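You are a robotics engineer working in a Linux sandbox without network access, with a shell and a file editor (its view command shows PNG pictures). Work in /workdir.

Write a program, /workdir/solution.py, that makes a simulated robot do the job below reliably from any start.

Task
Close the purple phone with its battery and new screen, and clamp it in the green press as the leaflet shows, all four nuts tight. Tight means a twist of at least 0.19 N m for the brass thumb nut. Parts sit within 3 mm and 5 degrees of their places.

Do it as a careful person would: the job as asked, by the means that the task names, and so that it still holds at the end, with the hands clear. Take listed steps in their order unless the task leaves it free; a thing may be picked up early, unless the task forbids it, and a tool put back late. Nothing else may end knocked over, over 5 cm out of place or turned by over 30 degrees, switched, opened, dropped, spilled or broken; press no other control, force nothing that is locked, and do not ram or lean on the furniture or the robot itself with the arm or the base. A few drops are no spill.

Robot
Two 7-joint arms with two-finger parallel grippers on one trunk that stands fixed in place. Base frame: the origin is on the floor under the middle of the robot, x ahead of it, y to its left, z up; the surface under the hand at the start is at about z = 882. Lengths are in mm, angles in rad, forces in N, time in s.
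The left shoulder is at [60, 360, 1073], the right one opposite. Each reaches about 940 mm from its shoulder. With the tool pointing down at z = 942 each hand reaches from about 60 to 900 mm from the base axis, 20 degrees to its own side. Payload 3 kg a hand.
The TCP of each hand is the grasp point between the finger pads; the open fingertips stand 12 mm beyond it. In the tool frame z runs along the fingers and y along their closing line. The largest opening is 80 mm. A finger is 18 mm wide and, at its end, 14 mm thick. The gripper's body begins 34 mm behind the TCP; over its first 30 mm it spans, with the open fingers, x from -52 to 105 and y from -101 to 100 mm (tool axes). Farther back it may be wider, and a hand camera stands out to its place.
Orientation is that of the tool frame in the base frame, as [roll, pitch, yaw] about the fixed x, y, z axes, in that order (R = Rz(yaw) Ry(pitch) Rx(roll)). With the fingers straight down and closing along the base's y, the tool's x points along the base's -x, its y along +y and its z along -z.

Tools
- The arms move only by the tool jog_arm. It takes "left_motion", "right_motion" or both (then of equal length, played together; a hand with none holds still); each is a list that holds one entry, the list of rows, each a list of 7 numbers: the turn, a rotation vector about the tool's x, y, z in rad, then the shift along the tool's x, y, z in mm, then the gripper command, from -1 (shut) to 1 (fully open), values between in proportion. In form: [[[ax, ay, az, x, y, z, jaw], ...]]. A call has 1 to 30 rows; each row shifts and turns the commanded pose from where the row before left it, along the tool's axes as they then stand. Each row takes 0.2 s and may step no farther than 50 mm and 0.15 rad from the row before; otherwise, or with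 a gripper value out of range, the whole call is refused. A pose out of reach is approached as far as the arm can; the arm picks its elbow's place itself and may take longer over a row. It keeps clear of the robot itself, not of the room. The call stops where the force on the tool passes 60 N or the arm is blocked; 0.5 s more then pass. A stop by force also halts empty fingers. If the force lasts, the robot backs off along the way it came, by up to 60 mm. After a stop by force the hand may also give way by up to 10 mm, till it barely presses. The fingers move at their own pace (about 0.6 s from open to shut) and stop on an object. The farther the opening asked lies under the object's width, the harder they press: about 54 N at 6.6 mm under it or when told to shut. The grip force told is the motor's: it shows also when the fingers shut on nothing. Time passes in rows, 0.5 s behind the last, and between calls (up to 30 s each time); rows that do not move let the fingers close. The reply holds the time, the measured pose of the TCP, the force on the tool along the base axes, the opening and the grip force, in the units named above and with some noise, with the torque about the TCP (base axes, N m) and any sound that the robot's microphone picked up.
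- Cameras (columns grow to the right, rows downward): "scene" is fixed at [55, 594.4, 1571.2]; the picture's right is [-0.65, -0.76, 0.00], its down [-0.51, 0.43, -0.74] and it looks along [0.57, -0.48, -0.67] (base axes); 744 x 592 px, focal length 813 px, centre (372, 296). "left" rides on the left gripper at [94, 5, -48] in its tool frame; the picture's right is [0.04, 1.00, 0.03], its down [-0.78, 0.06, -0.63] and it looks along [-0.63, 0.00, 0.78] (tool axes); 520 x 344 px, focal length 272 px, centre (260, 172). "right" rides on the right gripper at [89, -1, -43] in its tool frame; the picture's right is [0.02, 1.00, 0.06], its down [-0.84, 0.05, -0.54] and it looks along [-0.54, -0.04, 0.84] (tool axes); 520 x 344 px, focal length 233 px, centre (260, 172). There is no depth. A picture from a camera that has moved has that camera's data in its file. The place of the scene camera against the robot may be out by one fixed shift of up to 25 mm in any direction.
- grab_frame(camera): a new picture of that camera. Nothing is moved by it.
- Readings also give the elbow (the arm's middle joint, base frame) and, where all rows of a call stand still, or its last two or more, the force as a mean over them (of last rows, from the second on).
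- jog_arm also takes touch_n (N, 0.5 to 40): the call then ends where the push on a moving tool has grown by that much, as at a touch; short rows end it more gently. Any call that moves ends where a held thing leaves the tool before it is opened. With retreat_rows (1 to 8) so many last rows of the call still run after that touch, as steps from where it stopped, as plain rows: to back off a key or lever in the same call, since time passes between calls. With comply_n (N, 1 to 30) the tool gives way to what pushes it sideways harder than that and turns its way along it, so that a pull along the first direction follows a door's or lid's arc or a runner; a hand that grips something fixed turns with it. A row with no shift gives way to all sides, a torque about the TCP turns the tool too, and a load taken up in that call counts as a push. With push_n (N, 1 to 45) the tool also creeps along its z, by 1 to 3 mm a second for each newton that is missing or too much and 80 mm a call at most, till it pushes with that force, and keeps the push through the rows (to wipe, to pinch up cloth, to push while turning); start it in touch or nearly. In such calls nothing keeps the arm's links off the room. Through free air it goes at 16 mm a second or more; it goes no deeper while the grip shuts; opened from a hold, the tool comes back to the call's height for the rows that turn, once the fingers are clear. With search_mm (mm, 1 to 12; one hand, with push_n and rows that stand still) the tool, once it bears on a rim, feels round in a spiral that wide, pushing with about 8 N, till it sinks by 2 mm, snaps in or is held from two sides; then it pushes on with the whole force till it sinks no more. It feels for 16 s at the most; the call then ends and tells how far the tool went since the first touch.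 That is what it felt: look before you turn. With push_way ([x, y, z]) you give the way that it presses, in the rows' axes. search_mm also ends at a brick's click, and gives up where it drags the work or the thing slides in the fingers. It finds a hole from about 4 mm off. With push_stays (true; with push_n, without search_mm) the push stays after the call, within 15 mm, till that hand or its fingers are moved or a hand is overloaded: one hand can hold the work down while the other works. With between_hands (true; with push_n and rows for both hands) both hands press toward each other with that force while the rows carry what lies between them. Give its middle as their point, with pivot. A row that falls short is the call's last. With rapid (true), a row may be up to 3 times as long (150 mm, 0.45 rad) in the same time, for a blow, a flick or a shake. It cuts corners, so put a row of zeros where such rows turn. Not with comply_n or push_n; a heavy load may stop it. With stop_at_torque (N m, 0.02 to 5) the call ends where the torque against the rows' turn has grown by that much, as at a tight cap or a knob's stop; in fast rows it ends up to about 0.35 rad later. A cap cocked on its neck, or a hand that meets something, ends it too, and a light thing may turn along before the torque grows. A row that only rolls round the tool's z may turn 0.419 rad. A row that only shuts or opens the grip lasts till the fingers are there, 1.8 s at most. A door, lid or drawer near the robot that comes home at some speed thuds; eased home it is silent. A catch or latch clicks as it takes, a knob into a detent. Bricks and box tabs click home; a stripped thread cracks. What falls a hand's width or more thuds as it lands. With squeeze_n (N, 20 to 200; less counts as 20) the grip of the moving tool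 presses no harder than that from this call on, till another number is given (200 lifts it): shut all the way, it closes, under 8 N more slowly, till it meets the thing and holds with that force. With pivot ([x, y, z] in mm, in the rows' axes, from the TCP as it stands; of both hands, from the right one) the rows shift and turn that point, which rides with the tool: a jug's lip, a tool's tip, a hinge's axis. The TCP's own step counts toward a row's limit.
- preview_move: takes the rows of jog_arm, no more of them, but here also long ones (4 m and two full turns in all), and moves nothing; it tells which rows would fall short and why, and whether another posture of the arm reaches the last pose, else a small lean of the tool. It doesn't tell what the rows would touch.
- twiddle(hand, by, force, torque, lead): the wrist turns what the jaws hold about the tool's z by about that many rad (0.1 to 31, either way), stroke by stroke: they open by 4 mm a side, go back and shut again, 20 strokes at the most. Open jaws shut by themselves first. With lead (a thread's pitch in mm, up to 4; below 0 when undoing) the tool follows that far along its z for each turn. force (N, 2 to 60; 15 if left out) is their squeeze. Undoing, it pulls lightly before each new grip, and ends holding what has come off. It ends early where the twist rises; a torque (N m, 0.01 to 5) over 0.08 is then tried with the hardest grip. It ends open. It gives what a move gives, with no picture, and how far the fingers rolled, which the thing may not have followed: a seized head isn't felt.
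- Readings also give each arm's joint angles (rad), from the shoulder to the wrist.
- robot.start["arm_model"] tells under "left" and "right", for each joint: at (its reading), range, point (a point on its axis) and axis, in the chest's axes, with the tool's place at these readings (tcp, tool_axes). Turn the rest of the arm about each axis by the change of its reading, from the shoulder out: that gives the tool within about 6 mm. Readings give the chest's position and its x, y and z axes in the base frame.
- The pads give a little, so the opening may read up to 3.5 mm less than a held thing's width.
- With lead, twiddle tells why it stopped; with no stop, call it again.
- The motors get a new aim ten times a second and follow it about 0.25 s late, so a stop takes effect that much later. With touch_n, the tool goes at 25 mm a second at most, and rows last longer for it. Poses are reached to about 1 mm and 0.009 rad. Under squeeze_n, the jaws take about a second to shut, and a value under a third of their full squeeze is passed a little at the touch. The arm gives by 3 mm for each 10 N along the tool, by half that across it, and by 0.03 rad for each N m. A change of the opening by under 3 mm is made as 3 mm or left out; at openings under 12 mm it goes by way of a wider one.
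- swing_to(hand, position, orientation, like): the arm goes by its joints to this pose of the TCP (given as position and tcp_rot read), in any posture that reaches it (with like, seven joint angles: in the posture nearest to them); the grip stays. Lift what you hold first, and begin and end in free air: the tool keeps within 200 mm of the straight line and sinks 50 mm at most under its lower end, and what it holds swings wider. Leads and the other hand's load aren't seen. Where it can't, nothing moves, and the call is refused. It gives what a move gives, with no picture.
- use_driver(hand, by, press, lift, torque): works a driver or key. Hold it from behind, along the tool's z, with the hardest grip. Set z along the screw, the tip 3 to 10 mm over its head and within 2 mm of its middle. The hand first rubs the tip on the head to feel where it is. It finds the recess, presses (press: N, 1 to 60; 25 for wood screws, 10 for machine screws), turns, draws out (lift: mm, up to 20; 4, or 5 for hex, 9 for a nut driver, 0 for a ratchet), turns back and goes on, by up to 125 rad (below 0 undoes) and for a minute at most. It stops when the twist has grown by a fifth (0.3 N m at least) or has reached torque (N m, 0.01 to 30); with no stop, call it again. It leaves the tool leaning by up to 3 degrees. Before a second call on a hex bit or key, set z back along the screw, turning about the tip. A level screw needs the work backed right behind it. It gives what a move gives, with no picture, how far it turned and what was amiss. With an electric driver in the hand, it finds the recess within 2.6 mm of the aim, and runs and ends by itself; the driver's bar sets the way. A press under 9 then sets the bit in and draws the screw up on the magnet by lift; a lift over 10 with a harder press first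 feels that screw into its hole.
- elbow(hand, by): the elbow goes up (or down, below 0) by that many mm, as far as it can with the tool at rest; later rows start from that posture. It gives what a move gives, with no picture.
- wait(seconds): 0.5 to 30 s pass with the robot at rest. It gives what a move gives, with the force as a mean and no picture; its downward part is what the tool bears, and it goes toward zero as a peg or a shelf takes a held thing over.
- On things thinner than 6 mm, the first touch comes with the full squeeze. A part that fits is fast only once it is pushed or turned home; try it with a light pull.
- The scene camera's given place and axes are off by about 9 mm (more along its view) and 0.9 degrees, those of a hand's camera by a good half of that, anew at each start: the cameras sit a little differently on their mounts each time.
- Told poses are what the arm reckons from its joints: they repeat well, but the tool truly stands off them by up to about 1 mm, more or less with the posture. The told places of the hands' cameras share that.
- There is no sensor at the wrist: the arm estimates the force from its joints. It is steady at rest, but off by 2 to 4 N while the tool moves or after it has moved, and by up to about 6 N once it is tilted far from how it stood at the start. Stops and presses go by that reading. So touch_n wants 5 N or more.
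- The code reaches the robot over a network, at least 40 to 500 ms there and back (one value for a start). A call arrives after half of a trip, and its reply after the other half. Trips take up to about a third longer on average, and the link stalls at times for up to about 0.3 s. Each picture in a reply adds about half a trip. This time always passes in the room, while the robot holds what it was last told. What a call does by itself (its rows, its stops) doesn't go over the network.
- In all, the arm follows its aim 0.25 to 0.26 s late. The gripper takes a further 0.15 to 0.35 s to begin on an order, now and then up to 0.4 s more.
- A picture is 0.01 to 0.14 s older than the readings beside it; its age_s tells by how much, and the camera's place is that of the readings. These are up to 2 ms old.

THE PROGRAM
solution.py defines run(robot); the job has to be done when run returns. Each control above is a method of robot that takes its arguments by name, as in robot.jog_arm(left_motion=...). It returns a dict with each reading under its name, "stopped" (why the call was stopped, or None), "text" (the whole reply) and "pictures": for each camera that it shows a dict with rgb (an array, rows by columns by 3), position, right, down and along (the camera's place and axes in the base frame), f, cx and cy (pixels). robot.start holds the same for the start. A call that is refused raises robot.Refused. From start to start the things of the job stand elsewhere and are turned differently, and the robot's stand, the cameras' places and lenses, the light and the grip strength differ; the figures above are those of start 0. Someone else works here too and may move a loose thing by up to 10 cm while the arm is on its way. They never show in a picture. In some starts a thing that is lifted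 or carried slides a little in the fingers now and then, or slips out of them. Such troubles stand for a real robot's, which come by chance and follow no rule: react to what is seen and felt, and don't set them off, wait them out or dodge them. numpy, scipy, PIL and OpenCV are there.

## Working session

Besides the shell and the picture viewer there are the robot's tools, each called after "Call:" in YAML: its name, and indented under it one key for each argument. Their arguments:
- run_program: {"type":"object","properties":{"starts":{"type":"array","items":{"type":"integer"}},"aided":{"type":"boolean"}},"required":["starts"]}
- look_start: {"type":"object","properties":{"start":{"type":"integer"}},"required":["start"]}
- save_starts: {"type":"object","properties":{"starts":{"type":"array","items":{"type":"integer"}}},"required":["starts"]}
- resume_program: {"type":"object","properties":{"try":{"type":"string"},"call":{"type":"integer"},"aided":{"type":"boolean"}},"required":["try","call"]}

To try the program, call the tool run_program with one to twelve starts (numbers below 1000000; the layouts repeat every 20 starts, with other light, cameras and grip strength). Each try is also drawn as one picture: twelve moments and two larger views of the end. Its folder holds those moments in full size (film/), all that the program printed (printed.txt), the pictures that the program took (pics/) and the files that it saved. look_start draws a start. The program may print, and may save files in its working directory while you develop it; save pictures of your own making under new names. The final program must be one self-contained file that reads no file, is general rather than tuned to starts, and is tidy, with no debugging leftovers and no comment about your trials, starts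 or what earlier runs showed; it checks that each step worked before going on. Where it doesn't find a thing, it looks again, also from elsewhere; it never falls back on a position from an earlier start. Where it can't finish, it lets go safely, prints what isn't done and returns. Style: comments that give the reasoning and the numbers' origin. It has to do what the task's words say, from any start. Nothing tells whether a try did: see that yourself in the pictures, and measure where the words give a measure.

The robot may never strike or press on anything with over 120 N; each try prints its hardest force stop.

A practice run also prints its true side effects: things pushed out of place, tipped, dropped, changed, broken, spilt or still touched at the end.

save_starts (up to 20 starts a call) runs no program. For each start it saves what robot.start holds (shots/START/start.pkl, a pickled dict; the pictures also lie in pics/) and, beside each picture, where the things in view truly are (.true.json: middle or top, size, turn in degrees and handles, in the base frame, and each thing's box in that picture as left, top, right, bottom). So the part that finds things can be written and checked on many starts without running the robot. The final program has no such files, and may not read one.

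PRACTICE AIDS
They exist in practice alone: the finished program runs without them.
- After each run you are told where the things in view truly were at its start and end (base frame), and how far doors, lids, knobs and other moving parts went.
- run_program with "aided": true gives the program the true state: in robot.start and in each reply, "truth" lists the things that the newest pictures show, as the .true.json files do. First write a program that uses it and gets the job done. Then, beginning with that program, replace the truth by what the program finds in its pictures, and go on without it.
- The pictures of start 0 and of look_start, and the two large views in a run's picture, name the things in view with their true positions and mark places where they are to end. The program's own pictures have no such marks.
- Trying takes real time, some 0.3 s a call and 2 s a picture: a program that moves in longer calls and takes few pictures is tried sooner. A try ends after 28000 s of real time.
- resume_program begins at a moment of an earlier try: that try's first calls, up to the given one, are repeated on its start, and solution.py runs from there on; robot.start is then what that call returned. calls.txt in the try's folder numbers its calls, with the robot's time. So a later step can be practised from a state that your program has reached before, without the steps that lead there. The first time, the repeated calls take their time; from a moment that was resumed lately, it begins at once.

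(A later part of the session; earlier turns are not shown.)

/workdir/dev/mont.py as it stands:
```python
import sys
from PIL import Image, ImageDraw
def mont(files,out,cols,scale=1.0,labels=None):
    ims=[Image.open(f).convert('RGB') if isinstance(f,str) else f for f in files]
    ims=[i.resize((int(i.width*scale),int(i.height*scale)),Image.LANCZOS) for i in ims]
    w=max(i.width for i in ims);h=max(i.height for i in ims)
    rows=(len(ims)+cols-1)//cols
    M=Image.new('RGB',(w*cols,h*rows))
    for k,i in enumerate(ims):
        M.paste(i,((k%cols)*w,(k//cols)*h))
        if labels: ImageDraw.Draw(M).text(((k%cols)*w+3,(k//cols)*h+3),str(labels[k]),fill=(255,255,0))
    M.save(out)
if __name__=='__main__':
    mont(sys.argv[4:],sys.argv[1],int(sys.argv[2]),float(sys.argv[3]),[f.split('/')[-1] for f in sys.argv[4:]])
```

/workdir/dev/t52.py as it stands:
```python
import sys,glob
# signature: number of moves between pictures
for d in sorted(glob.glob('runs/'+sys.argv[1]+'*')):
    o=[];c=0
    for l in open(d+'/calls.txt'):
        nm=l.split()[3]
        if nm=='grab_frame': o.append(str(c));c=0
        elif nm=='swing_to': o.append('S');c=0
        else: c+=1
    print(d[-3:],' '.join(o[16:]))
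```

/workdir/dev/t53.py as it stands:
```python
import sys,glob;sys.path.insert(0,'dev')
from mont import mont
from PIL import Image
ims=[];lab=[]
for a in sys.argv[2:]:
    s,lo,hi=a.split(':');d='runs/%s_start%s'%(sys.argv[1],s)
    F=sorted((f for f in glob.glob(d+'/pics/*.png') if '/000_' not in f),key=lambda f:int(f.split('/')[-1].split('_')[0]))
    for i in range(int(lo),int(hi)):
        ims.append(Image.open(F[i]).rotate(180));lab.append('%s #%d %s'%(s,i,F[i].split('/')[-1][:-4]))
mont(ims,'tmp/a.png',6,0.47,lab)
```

```bash
cd /workdir && rm -f tmp/a.png; python dev/layers2.py 048 | cut -c15-; python dev/t52.py 048
```

```text
270 132 pictures; 73 up to the spacers
271 114 pictures; 75 up to the spacers
272 125 pictures; 68 up to the spacers
273 106 pictures; 69 up to the spacers
274 118 pictures; 69 up to the spacers
275 113 pictures; 68 up to the spacers
276 121 pictures; 69 up to the spacers
277 109 pictures; 69 up to the spacers
278 143 pictures; 72 up to the spacers
279 115 pictures; 68 up to the spacers
270 1 1 1 1 4 1 4 1 1 1 1 4 1 4 1 1 4 1 4 5 1 1 1 4 1 4 1 1 4 1 4 1 1 4 1 4 1 2 5 1 4 1 1 4 1 4 S 1 1 4 1 4 1 1 2 1 1 4 1 4 1 1 4 1 7 1 1 4 1 7 1 1 4 1 8 1 1 4 1 7 1 1 22 1 22 1 26 1 26 1 15 1 15 1 15 1 15 1 15 1 15 1 15 1 15 1 27 1 27 1 17 1 12 1 8 1 8 1 8 S
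271 1 1 1 1 6 1 1 1 1 1 4 1 4 1 1 1 4 1 4 1 1 4 1 4 5 1 1 1 4 1 4 1 1 4 1 4 1 1 4 1 4 1 1 4 1 4 S 1 1 4 1 4 1 1 4 1 4 1 1 4 1 4 1 1 4 1 8 1 1 4 1 7 1 1 4 1 8 1 1 4 1 7 1 1 23 1 22 1 22 1 18 1 8 1 13 1 8 1 32 1 8 S
272 1 1 1 1 4 1 4 S 1 1 4 1 4 1 1 4 1 4 5 1 1 1 4 1 4 1 1 4 1 4 1 1 4 1 4 1 1 4 1 4 1 1 4 1 4 1 1 4 1 4 1 1 4 1 4 1 1 4 1 7 1 1 4 1 7 1 1 4 1 7 1 1 4 1 7 1 1 26 1 26 1 34 1 26 1 15 1 15 1 19 1 15 1 15 1 15 1 15 1 26 1 17 1 16 1 8 1 8 1 8 1 12 S
273 1 1 1 1 4 1 4 1 1 1 4 1 4 1 1 4 1 4 5 1 1 1 4 1 4 1 1 4 1 4 1 1 4 1 4 1 1 4 1 4 1 1 4 1 4 S 1 1 4 1 4 1 1 4 1 4 1 1 4 1 8 1 1 4 1 7 1 1 4 1 8 1 1 4 1 7 1 1 26 1 22 1 23 1 22 1 8 1 28 1 17 1 23 S
274 1 1 1 1 4 1 4 1 1 1 4 1 4 1 1 4 1 4 5 1 1 1 4 1 4 1 1 4 1 4 S 1 1 4 1 4 1 1 4 1 4 1 1 4 1 4 1 1 4 1 4 1 1 4 1 4 1 1 4 1 7 1 1 4 1 7 1 1 4 1 8 1 1 4 1 7 1 1 22 1 22 1 23 1 22 1 15 1 15 1 15 1 15 1 17 1 33 1 32 1 12 1 8 1 8 S
275 1 1 1 1 4 1 4 1 1 4 1 4 1 1 4 1 4 5 1 1 1 4 1 4 1 1 4 1 4 1 1 4 1 4 1 1 4 1 4 1 2 5 1 4 1 1 4 1 4 1 1 4 1 4 1 1 5 1 7 1 1 5 1 7 1 1 5 1 7 1 1 5 1 7 1 2 22 1 22 2 22 1 22 2 15 2 16 2 15 2 16 2 17 1 23 2 8 2 23 S
276 1 1 1 1 4 1 4 1 1 1 4 1 4 1 1 4 1 4 5 1 1 1 4 1 4 1 1 4 1 4 1 1 4 1 4 1 1 4 1 4 S 1 1 4 1 4 1 1 4 1 4 1 1 4 1 4 S 1 1 5 1 7 1 1 5 1 7 S 1 1 2 1 1 4 1 8 1 1 4 1 7 1 S 2 22 1 22 1 26 1 22 1 15 1 16 1 15 1 15 1 8 1 8 1 12 1 22 1 7 2 8 S
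277 1 1 1 1 4 1 4 1 1 1 4 1 4 1 1 4 1 4 5 1 1 1 4 1 4 1 1 4 1 4 1 1 4 1 4 1 1 4 1 4 1 1 4 1 4 1 1 4 1 4 S 1 1 4 1 4 1 1 4 1 7 1 1 4 1 7 1 1 4 1 8 1 1 2 1 1 4 1 7 1 1 22 1 22 1 23 1 22 1 8 1 8 1 8 1 8 S
278 1 1 1 1 4 1 4 S 1 1 1 4 1 4 1 1 4 1 4 5 1 1 1 4 1 4 1 1 4 1 4 1 1 4 1 4 1 1 9 S 1 1 4 1 4 S 1 1 4 1 4 1 1 4 1 4 1 1 4 1 4 S 1 1 5 1 7 S 1 1 4 1 7 1 1 4 1 7 7 3 3 3 7 S 1 1 5 1 7 S 1 1 4 1 7 1 S 2 22 1 22 1 22 S 1 22 S 2 15 1 20 2 15 S 1 15 S 2 15 2 15 1 15 S 1 15 S 1 31 2 23 1 31 S 1 32 S 1 8 1 8 1 8 S 1 12 S
279 1 1 1 1 4 1 4 S 1 1 4 1 4 1 1 4 1 4 5 1 1 1 4 1 4 1 1 4 1 4 1 1 4 1 4 1 1 4 1 4 1 1 4 1 4 1 1 4 1 4 1 1 4 1 4 1 1 4 1 7 1 1 4 1 7 1 1 4 1 7 1 1 4 1 7 1 1 22 1 22 1 22 1 22 1 15 1 15 1 15 1 15 1 17 1 20 1 33 1 8 1 8 S
```

View /workdir/tmp/a.png

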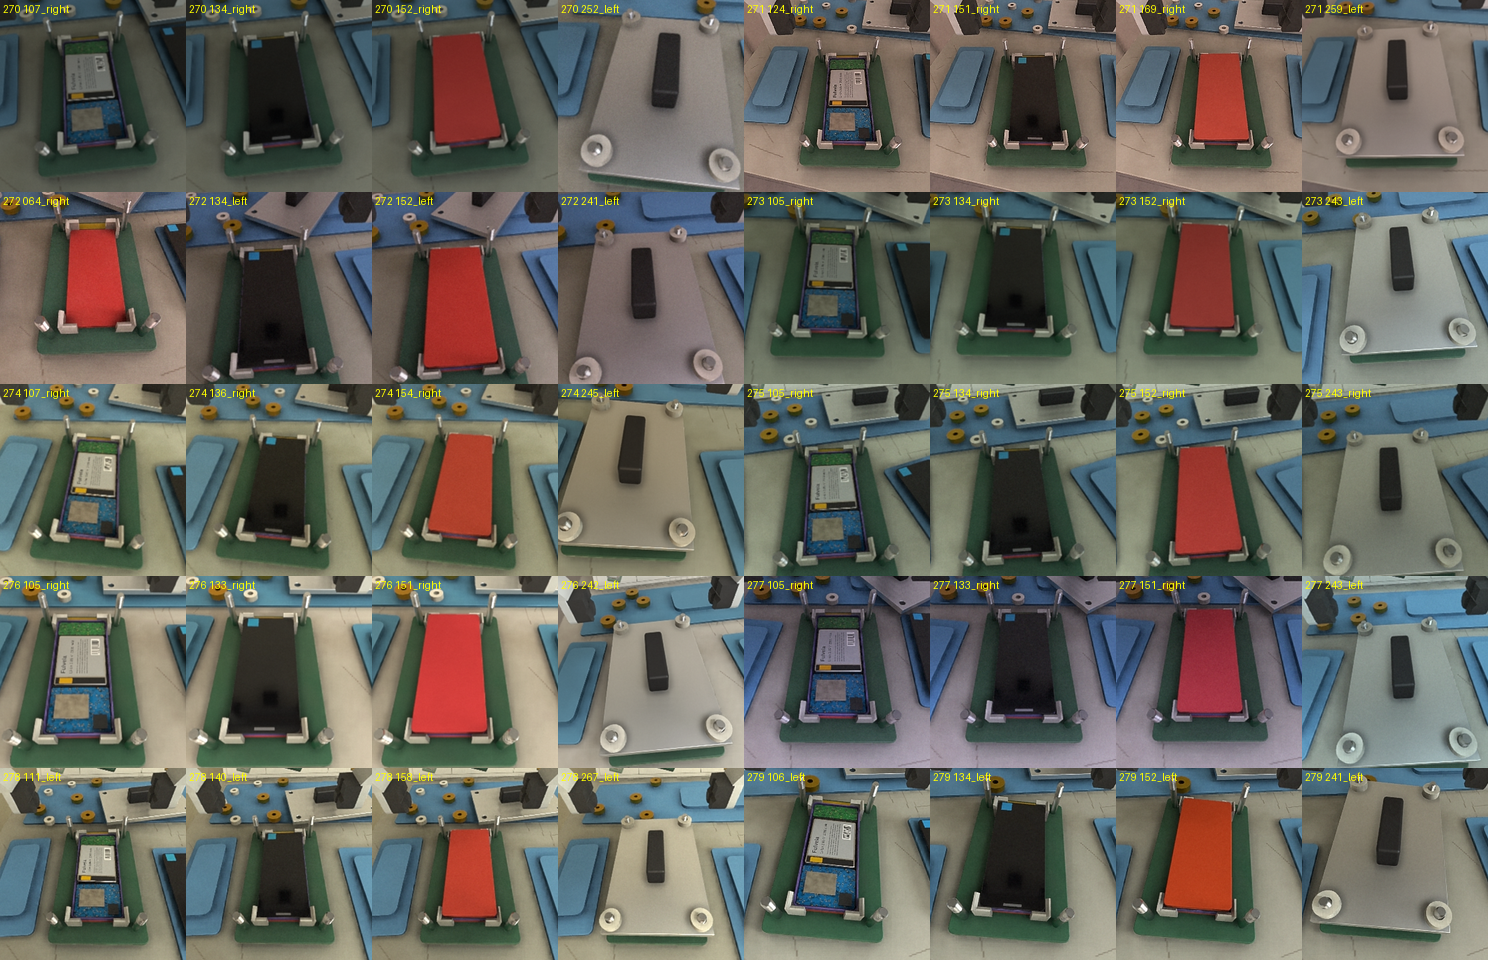

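```bash
cd /workdir && rm -f tmp/a.png; python dev/t53.py 048 272:30:33 271:16:22 271:24:27 278:85:94 276:111:114; cmp solution.py tmp/final_047.py && echo same; cmp solution.py runs/048_start279/solution.py && echo ran; grep -n "open(\|note(\|truth\|pickle\|imwrite\|\.save(" solution.py; awk 'length>120' solution.py | wc -l
```

```text
same
ran
0
```

View /workdir/tmp/a.png

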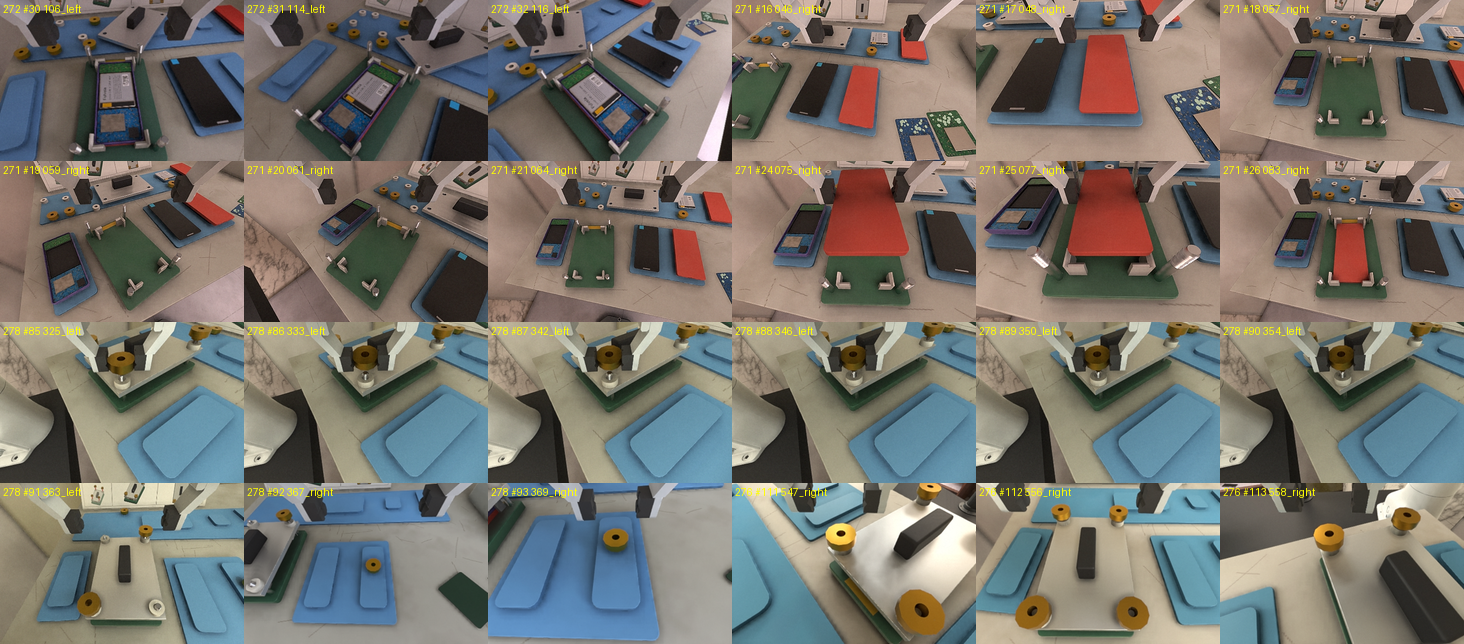

